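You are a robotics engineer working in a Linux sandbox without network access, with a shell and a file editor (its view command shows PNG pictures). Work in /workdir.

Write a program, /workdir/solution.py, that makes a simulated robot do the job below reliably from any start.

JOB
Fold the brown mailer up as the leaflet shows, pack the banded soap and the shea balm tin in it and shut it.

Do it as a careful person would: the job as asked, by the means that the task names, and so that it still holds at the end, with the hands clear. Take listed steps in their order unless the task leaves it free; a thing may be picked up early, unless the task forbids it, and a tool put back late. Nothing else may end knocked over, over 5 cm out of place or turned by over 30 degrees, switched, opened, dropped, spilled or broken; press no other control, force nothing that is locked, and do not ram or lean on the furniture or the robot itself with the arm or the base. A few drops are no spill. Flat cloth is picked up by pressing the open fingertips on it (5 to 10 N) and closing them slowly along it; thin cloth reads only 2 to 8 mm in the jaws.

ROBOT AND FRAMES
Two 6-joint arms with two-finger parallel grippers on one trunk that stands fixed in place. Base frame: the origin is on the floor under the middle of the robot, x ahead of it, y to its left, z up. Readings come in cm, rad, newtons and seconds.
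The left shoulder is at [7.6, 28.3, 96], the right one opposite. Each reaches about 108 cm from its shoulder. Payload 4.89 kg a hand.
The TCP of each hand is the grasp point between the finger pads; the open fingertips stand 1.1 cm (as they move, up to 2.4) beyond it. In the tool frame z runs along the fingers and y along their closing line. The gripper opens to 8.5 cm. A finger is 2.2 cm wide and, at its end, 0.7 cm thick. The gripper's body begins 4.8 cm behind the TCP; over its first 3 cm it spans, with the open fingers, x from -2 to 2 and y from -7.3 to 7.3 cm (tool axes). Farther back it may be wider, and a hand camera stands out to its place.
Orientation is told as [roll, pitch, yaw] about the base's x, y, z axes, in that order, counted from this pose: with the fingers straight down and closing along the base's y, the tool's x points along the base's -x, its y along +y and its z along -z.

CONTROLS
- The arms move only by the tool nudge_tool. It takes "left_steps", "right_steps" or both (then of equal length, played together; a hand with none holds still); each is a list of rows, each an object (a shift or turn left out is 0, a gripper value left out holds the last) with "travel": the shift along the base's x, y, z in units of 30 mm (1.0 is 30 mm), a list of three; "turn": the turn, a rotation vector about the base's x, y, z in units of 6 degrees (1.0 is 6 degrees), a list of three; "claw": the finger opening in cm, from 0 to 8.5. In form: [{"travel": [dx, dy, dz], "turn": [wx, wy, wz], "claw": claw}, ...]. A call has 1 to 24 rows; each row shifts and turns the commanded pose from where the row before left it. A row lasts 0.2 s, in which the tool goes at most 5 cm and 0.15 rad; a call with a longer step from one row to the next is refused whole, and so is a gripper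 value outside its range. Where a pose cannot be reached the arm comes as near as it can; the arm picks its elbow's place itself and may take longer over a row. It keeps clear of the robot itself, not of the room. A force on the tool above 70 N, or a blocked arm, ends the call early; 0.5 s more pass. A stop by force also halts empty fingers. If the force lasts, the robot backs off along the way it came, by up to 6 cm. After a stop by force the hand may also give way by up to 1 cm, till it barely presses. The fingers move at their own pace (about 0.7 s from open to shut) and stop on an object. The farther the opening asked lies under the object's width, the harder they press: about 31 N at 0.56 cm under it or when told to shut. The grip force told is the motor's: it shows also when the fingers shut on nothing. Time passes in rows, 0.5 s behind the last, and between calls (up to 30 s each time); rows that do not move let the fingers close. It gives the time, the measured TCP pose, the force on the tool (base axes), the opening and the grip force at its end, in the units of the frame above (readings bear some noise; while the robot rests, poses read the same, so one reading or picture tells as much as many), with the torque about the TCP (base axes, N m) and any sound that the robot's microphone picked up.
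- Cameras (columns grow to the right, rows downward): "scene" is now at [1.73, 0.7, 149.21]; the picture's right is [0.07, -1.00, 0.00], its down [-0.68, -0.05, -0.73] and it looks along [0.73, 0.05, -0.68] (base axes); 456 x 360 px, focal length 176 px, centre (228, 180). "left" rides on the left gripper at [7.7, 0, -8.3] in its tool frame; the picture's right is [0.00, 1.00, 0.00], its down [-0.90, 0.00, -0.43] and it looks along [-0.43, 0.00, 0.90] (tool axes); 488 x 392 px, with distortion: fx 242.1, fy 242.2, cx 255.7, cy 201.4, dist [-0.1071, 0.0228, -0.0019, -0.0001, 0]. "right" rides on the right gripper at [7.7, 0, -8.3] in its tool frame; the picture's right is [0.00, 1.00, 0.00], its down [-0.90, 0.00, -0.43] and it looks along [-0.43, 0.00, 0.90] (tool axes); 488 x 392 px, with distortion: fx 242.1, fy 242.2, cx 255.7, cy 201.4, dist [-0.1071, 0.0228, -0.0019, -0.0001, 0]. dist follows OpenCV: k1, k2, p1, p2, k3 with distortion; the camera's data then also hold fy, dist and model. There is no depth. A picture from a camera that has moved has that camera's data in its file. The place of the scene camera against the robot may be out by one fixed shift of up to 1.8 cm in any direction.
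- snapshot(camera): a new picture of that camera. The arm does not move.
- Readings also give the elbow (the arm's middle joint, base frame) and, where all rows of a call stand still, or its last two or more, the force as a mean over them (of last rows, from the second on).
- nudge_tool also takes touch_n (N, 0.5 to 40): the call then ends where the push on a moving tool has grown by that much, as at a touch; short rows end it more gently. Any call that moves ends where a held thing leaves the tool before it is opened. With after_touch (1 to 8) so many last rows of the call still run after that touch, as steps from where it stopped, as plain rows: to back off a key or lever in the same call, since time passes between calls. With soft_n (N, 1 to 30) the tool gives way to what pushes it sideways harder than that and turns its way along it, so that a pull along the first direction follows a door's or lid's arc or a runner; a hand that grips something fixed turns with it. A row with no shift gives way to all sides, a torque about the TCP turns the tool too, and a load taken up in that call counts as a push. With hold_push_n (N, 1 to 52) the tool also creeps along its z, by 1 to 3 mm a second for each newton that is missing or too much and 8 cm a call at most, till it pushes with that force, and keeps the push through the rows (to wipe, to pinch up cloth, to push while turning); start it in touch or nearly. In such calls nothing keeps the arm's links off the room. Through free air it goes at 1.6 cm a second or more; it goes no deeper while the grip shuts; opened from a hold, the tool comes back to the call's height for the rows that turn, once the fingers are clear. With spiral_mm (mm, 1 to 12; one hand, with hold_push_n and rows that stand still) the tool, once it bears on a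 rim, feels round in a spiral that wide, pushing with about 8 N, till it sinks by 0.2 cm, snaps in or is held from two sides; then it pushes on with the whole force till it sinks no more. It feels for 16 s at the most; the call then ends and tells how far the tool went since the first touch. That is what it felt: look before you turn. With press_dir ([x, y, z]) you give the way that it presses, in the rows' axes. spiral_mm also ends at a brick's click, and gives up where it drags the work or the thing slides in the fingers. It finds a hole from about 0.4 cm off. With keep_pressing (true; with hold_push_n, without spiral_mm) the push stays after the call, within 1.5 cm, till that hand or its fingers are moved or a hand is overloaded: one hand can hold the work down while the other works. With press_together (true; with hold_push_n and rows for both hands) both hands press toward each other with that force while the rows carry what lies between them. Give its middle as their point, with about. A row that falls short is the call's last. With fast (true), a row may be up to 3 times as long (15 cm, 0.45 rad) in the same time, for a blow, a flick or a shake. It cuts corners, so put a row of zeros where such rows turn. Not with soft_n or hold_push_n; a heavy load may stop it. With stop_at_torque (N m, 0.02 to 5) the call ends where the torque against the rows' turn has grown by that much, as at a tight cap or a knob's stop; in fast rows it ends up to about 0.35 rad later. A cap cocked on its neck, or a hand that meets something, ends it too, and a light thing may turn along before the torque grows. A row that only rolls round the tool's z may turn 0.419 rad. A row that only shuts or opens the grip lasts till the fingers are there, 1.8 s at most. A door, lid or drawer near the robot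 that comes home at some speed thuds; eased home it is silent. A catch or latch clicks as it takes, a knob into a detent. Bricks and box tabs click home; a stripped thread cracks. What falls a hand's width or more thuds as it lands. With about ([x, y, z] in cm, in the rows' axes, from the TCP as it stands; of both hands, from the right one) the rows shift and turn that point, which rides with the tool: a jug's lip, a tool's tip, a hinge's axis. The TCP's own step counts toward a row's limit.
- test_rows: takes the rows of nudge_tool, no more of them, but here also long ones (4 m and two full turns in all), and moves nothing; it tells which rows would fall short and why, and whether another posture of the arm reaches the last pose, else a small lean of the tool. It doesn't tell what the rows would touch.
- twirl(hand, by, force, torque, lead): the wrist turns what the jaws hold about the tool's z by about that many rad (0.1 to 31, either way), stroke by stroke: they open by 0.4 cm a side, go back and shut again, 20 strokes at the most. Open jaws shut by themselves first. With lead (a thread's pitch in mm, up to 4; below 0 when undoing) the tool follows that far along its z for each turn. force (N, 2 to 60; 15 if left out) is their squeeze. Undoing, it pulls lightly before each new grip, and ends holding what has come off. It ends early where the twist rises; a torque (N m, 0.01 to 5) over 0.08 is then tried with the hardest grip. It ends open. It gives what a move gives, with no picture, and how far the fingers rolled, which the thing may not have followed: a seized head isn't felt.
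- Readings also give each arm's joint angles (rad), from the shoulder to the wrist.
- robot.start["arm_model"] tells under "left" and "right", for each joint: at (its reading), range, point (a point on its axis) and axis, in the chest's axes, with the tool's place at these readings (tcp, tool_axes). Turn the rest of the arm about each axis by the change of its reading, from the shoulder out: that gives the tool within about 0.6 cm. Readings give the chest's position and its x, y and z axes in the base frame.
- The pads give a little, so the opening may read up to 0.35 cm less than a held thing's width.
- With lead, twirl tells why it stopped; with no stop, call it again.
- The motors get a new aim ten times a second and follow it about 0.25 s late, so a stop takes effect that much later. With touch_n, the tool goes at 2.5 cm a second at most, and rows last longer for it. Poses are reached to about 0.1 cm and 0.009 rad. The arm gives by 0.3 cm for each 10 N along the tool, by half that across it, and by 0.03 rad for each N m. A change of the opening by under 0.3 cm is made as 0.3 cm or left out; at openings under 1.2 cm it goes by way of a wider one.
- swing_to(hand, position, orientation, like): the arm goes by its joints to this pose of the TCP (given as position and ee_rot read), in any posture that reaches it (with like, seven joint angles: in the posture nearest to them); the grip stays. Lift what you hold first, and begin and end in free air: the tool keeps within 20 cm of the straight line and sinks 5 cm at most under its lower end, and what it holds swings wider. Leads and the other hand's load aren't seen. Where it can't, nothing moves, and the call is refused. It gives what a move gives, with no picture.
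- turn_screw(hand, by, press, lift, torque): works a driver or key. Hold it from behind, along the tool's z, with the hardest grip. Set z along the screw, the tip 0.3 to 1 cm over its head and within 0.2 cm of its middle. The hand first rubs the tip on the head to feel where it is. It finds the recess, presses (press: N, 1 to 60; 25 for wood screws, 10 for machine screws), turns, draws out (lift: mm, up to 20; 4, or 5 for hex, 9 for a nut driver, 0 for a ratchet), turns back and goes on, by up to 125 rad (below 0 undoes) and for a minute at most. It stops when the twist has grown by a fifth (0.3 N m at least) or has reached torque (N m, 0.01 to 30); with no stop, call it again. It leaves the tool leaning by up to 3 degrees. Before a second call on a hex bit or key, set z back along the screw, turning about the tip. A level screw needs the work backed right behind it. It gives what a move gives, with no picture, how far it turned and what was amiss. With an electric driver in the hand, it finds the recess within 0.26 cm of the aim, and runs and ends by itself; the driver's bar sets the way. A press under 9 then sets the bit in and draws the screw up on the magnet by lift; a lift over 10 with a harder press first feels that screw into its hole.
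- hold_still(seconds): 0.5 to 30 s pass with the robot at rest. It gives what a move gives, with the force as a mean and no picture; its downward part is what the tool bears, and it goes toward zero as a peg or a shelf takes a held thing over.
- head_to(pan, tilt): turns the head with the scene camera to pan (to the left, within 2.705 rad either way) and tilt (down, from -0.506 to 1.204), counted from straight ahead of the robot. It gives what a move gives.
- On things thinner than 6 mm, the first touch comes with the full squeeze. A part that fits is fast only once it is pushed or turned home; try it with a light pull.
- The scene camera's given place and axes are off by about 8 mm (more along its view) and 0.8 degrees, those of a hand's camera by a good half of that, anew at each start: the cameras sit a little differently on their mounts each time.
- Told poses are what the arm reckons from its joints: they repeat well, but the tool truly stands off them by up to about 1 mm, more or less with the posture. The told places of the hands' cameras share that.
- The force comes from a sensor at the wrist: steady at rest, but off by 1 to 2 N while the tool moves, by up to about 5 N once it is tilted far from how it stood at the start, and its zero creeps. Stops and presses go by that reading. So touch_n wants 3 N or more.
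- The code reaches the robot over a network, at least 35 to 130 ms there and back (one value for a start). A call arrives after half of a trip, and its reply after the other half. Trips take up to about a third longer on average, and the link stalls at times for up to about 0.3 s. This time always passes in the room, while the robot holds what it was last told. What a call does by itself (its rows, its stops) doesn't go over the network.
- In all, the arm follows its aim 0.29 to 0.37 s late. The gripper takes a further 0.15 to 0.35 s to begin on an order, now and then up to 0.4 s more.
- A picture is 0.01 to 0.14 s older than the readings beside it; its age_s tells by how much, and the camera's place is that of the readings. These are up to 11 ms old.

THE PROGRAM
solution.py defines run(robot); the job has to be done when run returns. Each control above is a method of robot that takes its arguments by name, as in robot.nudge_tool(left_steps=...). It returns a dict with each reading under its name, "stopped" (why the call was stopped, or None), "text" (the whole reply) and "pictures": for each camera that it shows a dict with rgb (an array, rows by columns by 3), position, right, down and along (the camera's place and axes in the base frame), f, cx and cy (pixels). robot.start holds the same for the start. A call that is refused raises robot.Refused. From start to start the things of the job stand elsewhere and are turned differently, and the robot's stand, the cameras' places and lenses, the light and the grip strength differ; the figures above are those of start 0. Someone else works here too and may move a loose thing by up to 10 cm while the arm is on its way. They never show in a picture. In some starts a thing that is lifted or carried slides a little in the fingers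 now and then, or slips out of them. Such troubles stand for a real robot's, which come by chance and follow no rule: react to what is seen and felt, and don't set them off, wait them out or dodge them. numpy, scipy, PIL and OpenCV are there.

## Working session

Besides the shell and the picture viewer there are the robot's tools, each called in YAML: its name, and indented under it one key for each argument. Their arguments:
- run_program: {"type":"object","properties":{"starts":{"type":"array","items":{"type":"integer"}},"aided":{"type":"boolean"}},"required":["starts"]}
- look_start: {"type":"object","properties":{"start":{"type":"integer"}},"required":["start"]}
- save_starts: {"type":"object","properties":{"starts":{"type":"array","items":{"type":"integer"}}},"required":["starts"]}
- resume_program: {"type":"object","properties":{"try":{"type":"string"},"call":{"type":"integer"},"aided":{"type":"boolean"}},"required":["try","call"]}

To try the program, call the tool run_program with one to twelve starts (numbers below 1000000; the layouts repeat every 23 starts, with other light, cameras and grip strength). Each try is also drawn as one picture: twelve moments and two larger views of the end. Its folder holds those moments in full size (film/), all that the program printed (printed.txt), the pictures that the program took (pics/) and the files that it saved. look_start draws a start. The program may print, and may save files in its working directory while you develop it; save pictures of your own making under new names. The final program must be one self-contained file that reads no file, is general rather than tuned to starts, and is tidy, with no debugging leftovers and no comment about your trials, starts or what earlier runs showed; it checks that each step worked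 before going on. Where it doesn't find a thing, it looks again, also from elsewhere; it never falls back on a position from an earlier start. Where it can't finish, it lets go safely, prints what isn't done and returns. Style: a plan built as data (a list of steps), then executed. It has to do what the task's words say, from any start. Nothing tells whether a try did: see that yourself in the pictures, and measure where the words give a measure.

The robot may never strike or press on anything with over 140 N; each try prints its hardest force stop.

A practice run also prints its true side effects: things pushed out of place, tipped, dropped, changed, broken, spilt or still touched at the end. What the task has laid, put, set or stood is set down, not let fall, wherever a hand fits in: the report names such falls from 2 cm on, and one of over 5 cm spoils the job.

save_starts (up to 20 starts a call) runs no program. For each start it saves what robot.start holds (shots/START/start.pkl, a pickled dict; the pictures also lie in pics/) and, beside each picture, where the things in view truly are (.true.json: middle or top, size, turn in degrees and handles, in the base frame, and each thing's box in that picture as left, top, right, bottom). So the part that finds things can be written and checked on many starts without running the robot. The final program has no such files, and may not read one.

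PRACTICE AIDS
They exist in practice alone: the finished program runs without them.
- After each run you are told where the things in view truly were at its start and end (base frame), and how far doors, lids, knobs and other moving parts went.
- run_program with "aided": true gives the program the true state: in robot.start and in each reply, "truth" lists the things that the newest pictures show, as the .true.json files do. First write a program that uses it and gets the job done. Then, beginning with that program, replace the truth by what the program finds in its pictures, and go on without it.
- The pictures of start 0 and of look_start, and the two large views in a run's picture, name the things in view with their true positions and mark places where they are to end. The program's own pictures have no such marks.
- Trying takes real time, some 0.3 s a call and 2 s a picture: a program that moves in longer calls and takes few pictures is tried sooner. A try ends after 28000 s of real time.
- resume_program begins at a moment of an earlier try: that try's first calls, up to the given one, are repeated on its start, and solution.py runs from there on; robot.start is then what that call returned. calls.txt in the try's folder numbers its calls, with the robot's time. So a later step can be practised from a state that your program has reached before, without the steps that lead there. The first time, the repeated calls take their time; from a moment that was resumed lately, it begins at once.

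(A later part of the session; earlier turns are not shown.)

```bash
    second = miss(places[:, None] + pivots * (1 - turns) * facings[:, None], facings[:, None] * turns)
    cost = np.minimum(first, (second + 0.02 * lengths).min(axis=1) + 0.5) + 0.02 * (lengths + first)
    outlines = places[:, None] + facings[:, None] * (OUTLINE @ (1, 1j, 0))
    gaps = [places.imag - 4.5, 39 - outlines.imag.max(axis=1),
            outlines.real.min(axis=1) - job.free_span[0] - 1.5,
            job.free_span[1] - 1.5 - outlines.real.max(axis=1)]
    for item in ITEMS:
        spot = job.on_table(job.items[item.name].place) @ (1, 1j, 0)
        gaps.append(abs(outlines - spot).min(axis=1) - item.radius - 1)
    return pushes[np.argmin(cost - 10 * np.minimum(gaps, 0).sum(axis=0))]


def slide_blank(job):
    """Slide the blank to the work place with a fingertip, looking again after each push."""
    for _ in range(8):
        refind_blank(job)
        push = next_push(job)
        if push is None:
            return
        notch, pivot = (vec(point.real, point.imag, 0) for point in push[:2])
        out = np.sign(notch)
        finger = Pose(notch + out * (1.1, 0.7, 0), leaning(0, 0, 180))
        turns = [turn(Z, np.degrees(push.angle) * share, pivot) for share in sweep(0, 1, 1 / push.length)]
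        way = [finger.moved(*0.6 * out + height * Z) for height in (9, 2, 0.8, 0, 0)]
        way += [finger.via(matrix) for matrix in turns]
        way += [finger.moved(*offset).via(turns[-1]) for offset in (0 * out, 0.3 * out, 0.3 * out + 6 * Z)]
        job.move(NEAR, way)
    raise Trouble("the mailer does not slide into place")
E
cat > src/e_folds.py <<'E'


# ---------------------------------------------------------------- steps: holding the mailer

def require_pinched(job, side, layers):
    require(abs(job.width(side) - layers * CARD) < 0.12 + 0.08 * layers, "the fingers missed the card")


def press_on(job, side, point, axes, way_in):
    """Hold the mailer down at a point with the shut fingers."""
    contact = Pose(vec(*point) + (abs(axes[2]) @ (1.1, 0.7, 0)) * Z, axes)
    job.move(side, [contact.moved(*offset) for offset in way_in] + [contact.moved(0, 0, 0.5)])
    job.move(side, [contact.moved(0, 0, -1.3)], stride=0.5)
    require(job.push(side) > 5, "the fingers do not bear on the mailer")


def pinch(job, side, pose, way_in, layers):
    job.work_side(side, [pose.opened(4).moved(*offset) for offset in way_in])
    job.work_side(side, [pose] * 7)
    require_pinched(job, side, layers)
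    job.work_side(side, [pose.moved(0, 0, -0.5)])
    job.holder = side


def hold_front_wall(job):
    pose = Pose(vec(4, -WALL_HINGE, 3.4), leaning(0, 45, 0))
    pinch(job, FAR, pose, [(0, -1.5, 7), (0, -0.5, 0)], layers=1)
    job.state["front"] = 90


def hold_side_wall(job, side):
    pose = Pose(vec(8.47, -0.8, 3.3), leaning(270, 22, 270))
    pinch(job, side, pose, [(6, -6, 9), (0, -2.5, 5.5), (0, 0, 0)], layers=3)


def let_go(job):
    side, job.holder = job.holder, None
    job.move(side, [job.here(side).moved(0, 0, 0.4)])
    job.set_claw(side, 4)
    pose = job.here(side).moved(0, 0, 3).backed(3.5)
    job.move(side, [pose, pose.moved(12 * side, -7, 2)])


def turn_mailer(job, angle, depth):
    """Slide the held mailer round to an angle from the work place and a depth on the table."""
    goal = job.table @ shift(0, depth - job.work[1, 3], 0) @ job.work @ turn(Z, angle)
    change = np.linalg.inv(job.frame) @ goal
    grip = job.here(job.holder)
    way = [grip.via(shift(*share * change[:3, 3]) @ turn(Z, share * bearing(change[:, 0])))
           for share in sweep(0, 1, 0.17)]
    job.move(job.holder, [pose.moved(0, 0, 0.5) for pose in way] + way[-1:])
    require_pinched(job, job.holder, layers=3)
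    job.state.update(x=goal[0, 3], y=goal[1, 3], yaw=bearing(goal[:, 1]) - 90)


# ---------------------------------------------------------------- steps: folding

UPRIGHT = {"front": 90, "back": 90}


def confirm(job, side, folds):
    """Look whether the mailer shows these folds. The near camera also measures its place anew."""
    picture = job.look_at_mailer((4 * side, 0, 3), 36, 270 + 55 * side, side=side, least_tilt=20)
    before = {key: value for key, value in job.state.items() if side == NEAR or key not in MOUNT}
    state = fit_finely([picture], fit_roughly(picture, {**before, **folds}, PLACE), PLACE)
    job.state.update(state if side == NEAR else folds)


def behind(panel, point, axes, angles, gap=0):
    """Shut fingers that lie against the outer face of a panel, at a point of the flat blank."""
    fold = folding(panel, angles)
    x, y, z = -fold[:3, 2] @ axes
    bulk = max(1.1 * abs(x) + 0.7 * abs(y), 0.8 * abs(x) + 1.3 * abs(y) + 0.6 * z)
    return Pose(apply(fold, vec(*point, -bulk - gap)), axes)


def raise_back_wall(job):
    """Tip the blank over the table's edge, pinch the wing that rises, and swing the wall up by it."""
    def fork(angle):
        twist = np.interp(angle, (0, 60), (0, 42))
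        pose = Pose(vec(-11, 16.3, CARD / 2), pointing(heading(-twist), heading(270 - twist)))
        wing = np.interp(angle, (50, 150), (40, -15))
        return pose.backed(-1.5).via(folding(("wing", NEAR), {"back": angle, ("wing", NEAR): wing}))

    axes = leaning(-60, 50, -60)
    toe = Pose(PRESS_POINT - 1.1 * axes[:, 0], axes)
    lever = -job.on_table(apply(job.frame, PRESS_POINT))[1]
    jaws = fork(0).moved(0, 0, 3.2).opened(7.5)
    job.move_both({FAR: [toe.moved(3, -5, 9), toe.moved(0, 0, 2), toe.moved(0, 0, 0.6)],
                   NEAR: [jaws.moved(-6, 0, 9), jaws.moved(-6, 0, 2), jaws.moved(-5, 0, 0)]})
    job.move(FAR, [toe.moved(0, 0, -0.32 * lever)], stride=0.25)
    job.move(NEAR, [jaws], stride=1.5)
    job.move(NEAR, [jaws.opened(0)] * 7)
    job.move_both({FAR: [toe.moved(0, 0, 0.2), toe.moved(0, 0, 1.5)], NEAR: [fork(0)] * 2}, stride=0.5)
    require_pinched(job, NEAR, layers=1)
    press_on(job, FAR, (2.5, -4, CARD), leaning(-60, 65, -60), [(0, 0, 1.2)])
    job.move(NEAR, [fork(angle) for angle in sweep(0, 135, 6.2)])
    job.move(NEAR, [fork(angle) for angle in sweep(135, 75, 6)])
    job.set_claw(NEAR, 4)
    job.move(NEAR, [job.here(NEAR).backed(7)])
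    job.state["back"] = 62


def crease_back_wall(job):
    """Bend the back wall far over and keep it there, so that it springs back to upright."""
    def finger(angle):
        axes = leaning(140, np.interp(angle, (80, 150), (45, 15)), 140)
        return behind("back", (-4, 9.9), axes, {"back": angle})

    job.move(NEAR, [finger(60).moved(*offset) for offset in ((-13, 2, 6), (-11, 4, 1), (0, 3, 0))])
    job.move(NEAR, [finger(angle) for angle in (*sweep(60, 140, 10), *sweep(145, 180, 5))])
    job.arms.wait(12)
    job.move(NEAR, [finger(angle) for angle in sweep(177, 80, 12.2)] + [finger(80).moved(-12, 3, 5)])
    lifted_off = job.here(FAR).moved(0, 0, 3)
    job.move_both({FAR: [lifted_off, lifted_off.moved(6, -10, 0)],
                   NEAR: [finger(80).moved(-16, 0, 8), finger(80).moved(-18, -8, 11)]})
    confirm(job, NEAR, {"back": 88, "lid": -8, ("wing", NEAR): 7,
                        ("back ear", NEAR): -42, ("back ear", FAR): -42})


def raise_front_wall(job):
    """Scoop the front wall up from under the table's edge, and bend it well past upright."""
    def finger(angle):
        axes = leaning(-70, np.interp(angle, (30, 140), (60, 35)), -70)
        return behind("front", (5, -9.45), axes, {"front": angle})

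    press_on(job, NEAR, (0, 2.4, CARD), leaning(210, 32, 270), [(-10, -4, 12), (0, 0, 9)])
    job.move(FAR, [finger(0).moved(*offset) for offset in ((2, -6, 2), (2, -5, -1.5), (0, 0, -1.5))])
    job.move(FAR, [finger(angle) for angle in sweep(0, 155, 10)])
    job.move(FAR, [finger(angle) for angle in sweep(145, 55, 15)] + [finger(55).moved(5, -5, 7)])
    lifted_off = job.here(NEAR).moved(0, 0, 9)
    job.move(NEAR, [lifted_off, lifted_off.moved(-8, -5, 4)])
    confirm(job, NEAR, {"front": 72})


def fold_ears(job, side):
    """Sweep each ear in far past square and keep it there, so that it stays square."""
    for ear, end, lean, start in (("front ear", -1, (-15, 0), -10), ("back ear", 1, (5, -25), -48)):
        def finger(angle, gap=0):
            axes = leaning(np.interp(angle, (0, 90), lean), 45, 270)
            return behind((ear, FAR), (12.1, 6.6 * end), axes, {**UPRIGHT, (ear, FAR): angle}, gap)

        way_in = [finger(start, 2).moved(*offset) for offset in ((6, -1, 5), (4.5, 0.5, 2), (0, 0, 0))]
        job.work_side(side, way_in + [finger(angle) for angle in sweep(start, 160, 14)])
        job.arms.wait(5)
        job.work_side(side, [finger(angle) for angle in (140, 115, 90, 60)] + [finger(60).moved(5, 0, 3)])
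    confirm(job, side, {("front ear", side): 90, ("back ear", side): 90})


def roll_side(job, side):
    """Stand the outer wall up, roll the inner wall over the ears and press its tab home."""
    def jaws(u, z, tilt, claw=4.6):
        """Open fingers, placed by the tip of the outer one."""
        tip = vec(u, 0, z) + claw / 2 * vec(-cos(tilt), 0, sin(tilt))
        return Pose(tip, leaning(0, tilt, 270), claw)

    def lifting(angle):
        return jaws(SIDE_HINGE + 9 * cos(angle), 9 * sin(angle), 50)

    seated = job.here(-side)
    tipped = seated.moved(0, 0, 0.5).via(turn(Y, -7 * side, vec(-SIDE_HINGE * side, 0, 0)))
    job.move_both({side: [jaws(24, z, 50).via(mirror(side)) for z in (9, 0.9)], -side: [seated, tipped]})
    job.work_side(side, [jaws(17.8, 0.9, 50)], stride=1.5)
    job.move(-side, [seated], stride=0.4)
    job.work_side(side, [lifting(angle) for angle in sweep(10, 98, 8)])
    job.work_side(side, [lifting(angle) for angle in sweep(90, 45, 15)] + [jaws(21, 9.5, 50), jaws(23, 3, 50)])
    clicks = job.arms.clicks
    job.work_side(side, [jaws(16, 3, 50), jaws(12, 4.8, 50)], stride=1)
    job.work_side(side, [jaws(9, 4.8, 50)], stride=0.6)
    job.work_side(side, [jaws(9, 4.8, tilt) for tilt in sweep(43, 0, 7.2)])
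    job.work_side(side, [jaws(9, 3.8, 0, 3.5)] * 2 + [jaws(9, z, 0, 3.1) for z in (2.8, 2.2, 1.6, 1.1)])
    job.work_side(side, [jaws(9, 1.2, 0, 2.4)] * 2)
    job.work_side(side, [jaws(9, 1.3, 0, 1.7)] * 2)
    job.work_side(side, [jaws(8.62, 1.3, 0, 0.3)])
    job.set_claw(side, 3)
    job.work_side(side, [jaws(9.9, 7.3, 0, 3)])
    job.work_side(side, [jaws(8.2, z, 0, 0) for z in (*[7.3] * 5, 6.6, 6.2, 5.9, 5.6, 5.4)])
    job.work_side(side, [jaws(8.2, 9, 0, 0), jaws(14, 11, 0, 0).moved(0, -5, 0)])
    require(job.arms.clicks > clicks, "the tab did not click home")
    job.state.update({(part, side): 90 for part in ("outer", "top", "inner")}, back=89.5)


def fold_wing(job, side):
    """Stroke a wing in with one finger, then squeeze it onto the lid between both."""
    axes = pointing(heading(220), heading(-50))

    def jaws(out, up, claw=4):
        """Open fingers, placed by where the front one meets the wing, counted from its hinge."""
        tip = vec(WING_HINGE + 0.7 + out, 15.45, CARD / 2 + up - claw / 2)
        return Pose(tip, axes, claw).via(folding("lid", job.state))

    job.work_side(side, [jaws(11, 8), jaws(10, 2), jaws(8, -2.5), jaws(3.5, -2.5)])
    job.work_side(side, [jaws(3.5 * cos(angle), 3.5 * sin(angle) - 0.7) for angle in sweep(0, 90, 15)]
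                  + [jaws(out, 2.8) for out in sweep(-0.7, -2.8, 0.71)])
    job.work_side(side, [jaws(-2.8, claw - CARD / 2, claw) for claw in (3, 2.3, 1.8, 1.3, 1.3)])
    job.arms.wait(4)
    squeezed = job.width(side)
    job.work_side(side, [jaws(out, 2.8) for out in (*[-2.8] * 4, -1.5, 0, 3, 6, 9)] + [jaws(11, 10)])
    require(squeezed < 1.8, "the wing did not fold")
    job.state["wing", side] = 93


def fold_tuck(job):
    """Pinch the tuck flap and bend it forward while the lid gives way backward."""
    def grip(lid, tuck):
        pose = Pose(vec(-4, TUCK_HINGE + 2, CARD / 2), pointing(-Y, -X))
        return pose.via(folding("tuck", {**UPRIGHT, "lid": lid, "tuck": tuck}))

    lid = job.state["lid"]
    jaws = grip(lid, 0).opened(6)
    job.move(NEAR, [jaws.backed(6).moved(-14, -4, 0), jaws.backed(6), jaws])
    job.move(NEAR, [grip(lid, 0)] * 6)
    require_pinched(job, NEAR, layers=1)
    job.move(NEAR, [grip(lid + share * (-52 - lid), share * 108) for share in sweep(0, 1, 0.07)])
    job.arms.wait(4)
    job.move(NEAR, [grip(-25 - 27 * share, 62 + 46 * share) for share in sweep(1, 0, 0.2)])
    jaws = grip(-25, 62).opened(4)
    job.move(NEAR, [jaws] * 4 + [jaws.backed(7)])
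    confirm(job, NEAR, {"lid": -25, "tuck": 60})


def shut_lid(job):
    """Push the lid over with one finger, squeeze the tuck flap in with the other, and press."""
    def jaws(lid, claw, tilt):
        """Open fingers, placed by where the rear one bears on the lid."""
        rear = apply(folding("lid", {**UPRIGHT, "lid": lid}), vec(0, TUCK_HINGE - 3.3, 0))
        return Pose(rear - claw / 2 * vec(0, cos(tilt), sin(tilt)), leaning(270, tilt, 180), claw)

    def corner(lid, tuck):
        return jaws(lid, 6.6 * cos(tuck / 2) + 0.25, lid + tuck / 2 - 90)

    start = jaws(job.state["lid"], 8.5, -15)
    job.move(NEAR, [jaws(job.state["lid"], 8.5, 0).moved(-3, -2, 12)])
    press_on(job, FAR, (8.9, -1, 6.1), leaning(0, 35, 270), [(10, -8, 9), (3, -2, 5)])
    job.move(NEAR, [start.moved(0, 3, 8), start.moved(0, 2.5, 0)])
    job.move(NEAR, [jaws(lid, 8.5, -15) for lid in sweep(job.state["lid"], 50, 5)])
    job.move(NEAR, [corner(50, tuck) for tuck in sweep(55, 115, 5)])
    job.move(NEAR, [corner(lid, 115) for lid in sweep(53, 68, 3)])
    job.move(NEAR, [jaws(68, claw, tilt) for claw, tilt in ((4.3, 31), (4.8, 26), (5.4, 21), (6, 15), (6, 15))])
    job.move(NEAR, [jaws(lid, 6, 10) for lid in sweep(72, 93, 2)])
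    job.arms.wait(10)
    job.move(NEAR, [jaws(lid, 6, 10) for lid in sweep(90, 75, 3)] + [jaws(75, 6, 10).moved(-4, 0, 9)])
    lifted_off = job.here(FAR).moved(0, 0, 5)
    job.move(FAR, [lifted_off, lifted_off.moved(10, -8, 6)])
    confirm(job, NEAR, {"lid": 90, "tuck": 90})
E
cat > src/f_plan.py <<'E'


# ---------------------------------------------------------------- the plan

class Step(NamedTuple):
    name: str
    action: Callable
    arguments: tuple = ()
    tries: int = 1


PLAN = [
    Step("find the mailer", spot_blank),
    Step("measure the mailer and the table", survey, tries=3),
    Step("clear the tin away", clear_away, (TIN,), tries=4),
    Step("clear the soap away", clear_away, (SOAP,), tries=4),
    Step("slide the mailer to the table's edge", slide_blank, tries=2),
    Step("raise the back wall", raise_back_wall),
    Step("crease the back wall", crease_back_wall),
    Step("raise the front wall", raise_front_wall),
    Step("hold the front wall", hold_front_wall),
    Step("fold the near ears in", fold_ears, (NEAR,)),
    Step("roll and lock the near side", roll_side, (NEAR,)),
    Step("let the front wall go", let_go),
    Step("hold the near side", hold_side_wall, (NEAR,)),
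    Step("turn the far side to its hand", turn_mailer, (-20, 8)),
    Step("fold the far ears in", fold_ears, (FAR,)),
    Step("roll and lock the far side", roll_side, (FAR,)),
    Step("fold the far wing", fold_wing, (FAR,)),
    Step("slide the mailer back onto the table", turn_mailer, (0, 10.4)),
    Step("let the near side go", let_go),
    Step("hold the far side", hold_side_wall, (FAR,)),
    Step("fold the near wing", fold_wing, (NEAR,)),
    Step("fold the tuck flap", fold_tuck),
    Step("let the far side go", let_go),
    Step("make room for packing", rest_hand, (FAR,)),
    Step("pack the soap", pack, (SOAP,), tries=4),
    Step("pack the tin", pack, (TIN,), tries=4),
    Step("shut the lid", shut_lid),
]


def withdraw(job, side):
    """Open a hand that is at the work and draw it back along its fingers."""
    if job.state and job.here(side).tip[2] < 22:
        job.set_claw(side, min(job.width(side) + 2, 8.5))
        pose = job.here(side).backed(6)
        job.move(side, [pose, pose.moved(0, 0, 5)], stride=1.5)


def attempt(job, step):
    for _ in range(step.tries):
        try:
            step.action(job, *step.arguments)
            return True
        except (Trouble, job.robot.Refused) as trouble:
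            print(f"{step.name}: {trouble}")
            for side in SIDES:
                if side != job.holder:
                    withdraw(job, side)
    return False


def run(robot):
    job = Job(robot)
    for index, step in enumerate(PLAN):
        if not attempt(job, step):
            if job.holder:
                let_go(job)
            print("Not done: " + "; ".join(rest.name for rest in PLAN[index:]))
            return
    print("The mailer is folded, packed and shut.")
E
cat > dev/hook.py <<'E'


# ---- dev hook
import sys, pickle, time, json, base64
LOG = open('log.txt', 'w')
def log(*a): print(*a, file=LOG); LOG.flush()
SHORT = {'front wall':'F','back wall':'B','lid':'L','tuck flap':'T','left outer wall':'lo','left wall top':'lt','left inner wall':'li','right outer wall':'ro','right wall top':'rt','right inner wall':'ri','left front ear':'lfe','right front ear':'rfe','left back ear':'lbe','right back ear':'rbe','left lid wing':'lw','right lid wing':'rw'}
class Spy:
    def __init__(s, r, n): s.r = r; s.start = r.start; s.Refused = r.Refused; s.n = n; s.shown = {}; s.job = None; s.was = {}; s.shots = []
    def __getattr__(s, name):
        def call(**k):
            f = sys._getframe(1); who = []
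            while f:
                if f.f_code.co_name not in ('move', 'move_both', 'work_side', 'snap', 'wait', 'set_claw', 'look_at_mailer', 'look_at_table'): who.append(f'{f.f_code.co_name}:{f.f_lineno}')
                f = f.f_back
            if getattr(s.r, 'dry', 0) is True: s.r.tag = who[0] + '<' + who[1]; s.r.job = s.job
            o = getattr(s.r, name)(**k); s.n += 1; j = s.job; t = f"#{s.n} {who[0][:6]}{who[0][who[0].index(':'):]}"
            if not j or not j.state: return o
            inv = np.linalg.inv(j.frame); T = {x['name']: x for x in o.get('truth', [])}
            if name == 'snapshot': t += ' snap'; s.shots.append(dict(n=s.n, who=who[:3], state=dict(j.state), truth=T, shot=o['pictures'][k['camera']], near=k['camera'] == j.near))
            else:
                for side, h in j.hands.items():
                    moving = any(np.abs(r['travel'] + r['turn']).max() > 1e-6 or 'claw' in r for r in k.get(h + '_steps', [])); F = inv[:3, :3] @ o[h + '_force']; w = o[h + '_gripper_width']
                    if moving:
                        R = Rotation.from_euler('xyz', o[h + '_ee_rot']).as_matrix() @ HAND_DOWN
                        t += ' %s(%.1f %.1f %.1f)' % ('NF'[side > 0], *apply(inv, o[h + '_position'] + finger_overhang(w) * R[:, 2])) + (f' w{w:.2f}' if w > 0.02 else '')
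                    if np.linalg.norm(F) > 3.5: t += ' %s[%.0f %.0f %.0f]' % ('nf'[side > 0], *F)
            if 'brown mailer' in T:
                m = T['brown mailer']; d = vec(*apply(inv, vec(*m['centre']))[:2], (m['yaw'] - j.state['yaw'] + 180) % 360 - 180, m['tilt'])
                if (abs(d - s.was.get('m', 0)) > (0.15, 0.15, 1.1, 1.1)).any(): t += ' OFF(%.1f %.1f y%.0f t%d)' % tuple(d); s.was['m'] = d
            for n in ('banded soap', 'shea balm tin'):
                if n in T and np.linalg.norm(vec(*T[n]['centre']) - s.was.get(n, 0)) > 0.35:
                    s.was[n] = T[n]['centre']; t += ' %s(%.1f %.1f %.1f y%d t%d)' % (n.split()[-1], *apply(inv, vec(*T[n]['centre'])), (T[n]['yaw'] - j.state['yaw']) % 180, T[n]['tilt'])
            for n, v in SHORT.items():
                if 'brown mailer ' + n in T:
                    a = T['brown mailer ' + n]['now']
                    if abs(a - s.shown.get(v, 0)) > 1.4: t += f' {v}={a:.0f}'; s.shown[v] = a
            extra = [l for l in o['text'].split('\n') if l and name != 'snapshot' and not l.startswith(('clock', 'left_', 'right_', 'chest', 'head', 'left joints', 'right joints', 'stops so far'))]
            log(t, *['touch' if 'as much as was' in e else 'LEFT-TOOL' if 'left the tool' in e else e[:150] for e in extra])
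            return o
        return call
def run(robot):
    t0 = time.time(); first, n, saved = pickle.loads(base64.b64decode(RESUME)) if RESUME else (0, 0, None)
    spy = Spy(robot, n)
    if saved:
        spy.start = {**saved.pop('start'), **robot.start}; aim = saved.pop('aim')
        first = [s.name for s in PLAN].index(first)
    job = spy.job = Job(spy)
    if saved:
        job.__dict__.update(saved); job.items = {k: Find(*v) for k, v in job.items.items()}; job.arms.aim = {h: Pose(*p) for h, p in aim.items()}
        if job.overview: job.overview = Picture(job.overview)
    marks = {}; globals()['print'] = lambda *a, **k: (__import__('builtins').print(*a, **k), k or log('PRINT', *a))
    try:
        for index, step in list(enumerate(PLAN))[first:]:
            d = {k: v for k, v in job.__dict__.items() if k not in ('robot', 'arms')}
            d.update(items={k: tuple(v) for k, v in job.items.items()}, overview=job.overview.shot if job.overview and index < 5 else None, aim={h: tuple(p) for h, p in job.arms.aim.items()},
                     start={k: v for k, v in {**spy.start, **job.arms.reply}.items() if k not in ('pictures', 'truth')})
            marks[index] = pickle.dumps((step.name, spy.n, d)); log(f'== {index} {step.name} (call {spy.n})')
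            if index == STOP: break
            if not attempt(job, step): log('FAILED'); break
            if step.action is survey: log('z %.2f' % job.state['z'], 'work', job.work[:2, 3].round(1), round(bearing(job.work[:, 0])), 'span', job.free_span, 'near', job.near)
        else: log('DONE')
    finally:
        if getattr(robot, 'dry', 0) is not True: pickle.dump(marks, open('marks.pkl', 'wb')); pickle.dump(spy.shots, open('shots.pkl', 'wb'))
        log('end', ' '.join(f'{k}={v:.0f}' for k, v in spy.shown.items()), 'real %.0f s' % (time.time() - t0))
E
cat > dev/build.py <<'E'
"""build.py [final] | [stop=N] [from=RUN:STEP] [extra=file]"""
import sys, glob, pickle, base64
a = dict(x.split('=') if '=' in x else (x, 1) for x in sys.argv[1:])
s = ''.join(open(f).read() for f in sorted(glob.glob('/workdir/src/*.py')))
if 'final' not in a:
    r = ''
    if 'from' in a:
        d, i = a['from'].split(':'); m = pickle.load(open(f'/workdir/runs/{d}/marks.pkl', 'rb'))[int(i)]; r = base64.b64encode(m).decode(); print('resume', d, pickle.loads(m)[:2])
    s += open('/workdir/dev/hook.py').read() + f"STOP = {a.get('stop', -1)}\nRESUME = {r!r}\n" + (open(a['extra']).read() if 'extra' in a else '')
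open('/workdir/solution.py', 'w').write(s)
E
cat > dev/dry.py <<'E'
"""dry run of solution.py with faked vision: checks reach, roll, arm gap, table/tray/leaflet clearance"""
import sys, os, importlib.util
os.environ['CANON'] = '0'
sys.path.insert(0, '/workdir/dev')
from mock import *
TRAY = {15: ([49.5, 60.1, 75.4], -45), 21: ([62.5, 27.5, 75.4], -90)}
def dry(i):
    spec = importlib.util.spec_from_file_location('sol', '/workdir/solution.py'); m = importlib.util.module_from_spec(spec); spec.loader.exec_module(m)
    r = Mock(i); T = {t['name']: t for t in r.start.pop('truth')}; r.o.pop('truth')
    c, y = TRAY.get(i) or (T['gift tray']['centre'], T['gift tray']['yaw'])
    tb = m.shift(*c[:2], 74) @ m.turn(m.Z, y) @ m.shift(0, -19.4, 0); inv = np.linalg.inv(tb); r.tn = tb[:3, 1]; r.tc = r.tn @ tb[:3, 3]
    def boxd(P, lo, hi):
        d = np.maximum(np.array(lo) - P, P - np.array(hi)); return np.linalg.norm(np.maximum(d, 0), axis=-1) + np.minimum(d.max(-1), 0)
    def things(P):
        Q = m.apply(inv, P); L = m.apply(m.turn(m.X, 35, m.vec(0, 42, 0)), Q)
        return np.minimum(boxd(Q, (-9.7, 5, -9), (9.7, 33.8, 2.8)), boxd(L, (27, 42, -2), (66, 44, 33)))
    table = r.above; r.above = lambda P: np.minimum(table(P), things(P))
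    true = {id(m.BLANK): T['brown mailer'], id(m.BAND): T['banded soap'], id(m.LABEL): T['shea balm tin']}
    m.search = lambda p, look, *a: m.Find(0.9, m.vec(*true[id(look)]['centre'][:2], 74), true[id(look)]['yaw'] * (look is not m.LABEL))
    m.fit_roughly = m.fit_finely = lambda p, s, *a: dict(s)
    class Pic:
        def __init__(s, shot): s.shot = None
        def at(s, P, st): return np.where((things(P) < 0)[..., None], [0.3, 0.3, -1], 0)
    class Ed:
        def __init__(s, *a): pass
        def agreement(s, *a): return 1
    m.Picture = Pic; m.Edges = Ed; m.shows = lambda *a: True
    m.find_table_edge = lambda p, st, sh: tb @ m.shift(m.apply(inv, m.placing(st)[:3, 3])[0], 0, 0)
    b = T['brown mailer']; first = [m.apply(m.shift(*b['centre']) @ m.turn(m.Z, b['yaw']), m.OUTLINE[::4]), m.vec(T['banded soap']['centre'], T['shea balm tin']['centre'])]
    m.bare_room = lambda p, g, st: np.min([things(g), m.distance_to(g, first[0]), m.distance_to(g, first[1]) - 3.5, 76 - m.apply(inv, g)[..., 0]], 0) - 0.7
    def require(c, msg):
        if not c and any(w in msg for w in ('free spot', 'no view', 'slide into')): raise m.Trouble(msg)
    m.require = require
    feel = m.feel_table; m.feel_table = lambda j, s: (feel(j, s), 74)[1]
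    carry = m.carry_and_set_down
    def cs(j, item, way, goal):
        t = true[id(item.look)]; a = j.arms.aim[j.near]; Q = goal.axes @ a.axes.T; t['centre'] = goal.tcp + Q @ (t['centre'] - a.tcp); t['yaw'] += m.bearing(Q[:, 0])
        if V: print('   ', item.name, 'tilt %.0f' % np.degrees(np.arccos(-a.axes[2, 2])), 'w', goal.claw, 'to', m.apply(inv, t['centre'])[:2].round(0))
        return carry(j, item, way, goal)
    m.carry_and_set_down = cs
    nxt = m.next_push
    def np_(j):
        p = nxt(j)
        if p: F = j.frame @ m.turn(m.Z, np.degrees(p.angle), m.vec(p.pivot.real, p.pivot.imag, 0)); b['centre'] = F[:3, 3]; b['yaw'] = m.bearing(F[:, 1]) - 90
        if V: print('    push', p and p.length, m.apply(inv, m.vec(*b['centre']))[:2].round(1), round(b['yaw'] - y))
        return p
    m.next_push = np_
    m.run(r); print('dry', i, r.job.near, r.n, 'calls %.0f s' % r.o['clock'])
V = os.environ.get('V'); os.chdir('/tmp')
for i in sys.argv[1:]: dry(int(i))
E
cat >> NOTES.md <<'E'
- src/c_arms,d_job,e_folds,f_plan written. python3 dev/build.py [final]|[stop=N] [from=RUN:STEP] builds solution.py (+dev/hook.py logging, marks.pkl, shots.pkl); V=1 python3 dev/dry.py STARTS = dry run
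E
python3 dev/build.py && time V=1 python3 dev/dry.py 8
```

```text
    the shea balm tin tilt 25 w 4.6 to [16. 40.]
clear the soap away: there is no free spot on the table
clear the soap away: there is no free spot on the table
clear the soap away: there is no free spot on the table
clear the soap away: there is no free spot on the table
dry 8 left 42 calls 74 s
real	0m5.503s
user	0m4.767s
sys	0m0.754s
```

```bash
cd /workdir && wc -l src/*.py dev/*.py
```

```text
   209 src/a_geometry.py
   221 src/b_vision.py
   136 src/c_arms.py
   411 src/d_job.py
   245 src/e_folds.py
    72 src/f_plan.py
    10 dev/build.py
    18 dev/col.py
    50 dev/dry.py
    19 dev/e1.py
    34 dev/e2.py
   115 dev/e3.py
   115 dev/e3_041.py
     5 dev/e4.py
    25 dev/e5.py
    42 dev/geo.py
    65 dev/hook.py
    44 dev/kin.py
    13 dev/lay.py
    32 dev/lib0.py
   109 dev/lib1.py
   178 dev/lib2.py
    71 dev/mock.py
    17 dev/pics.py
    22 dev/rect.py
    23 dev/t1.py
    15 dev/t2.py
    18 dev/vt.py
  2334 total
```

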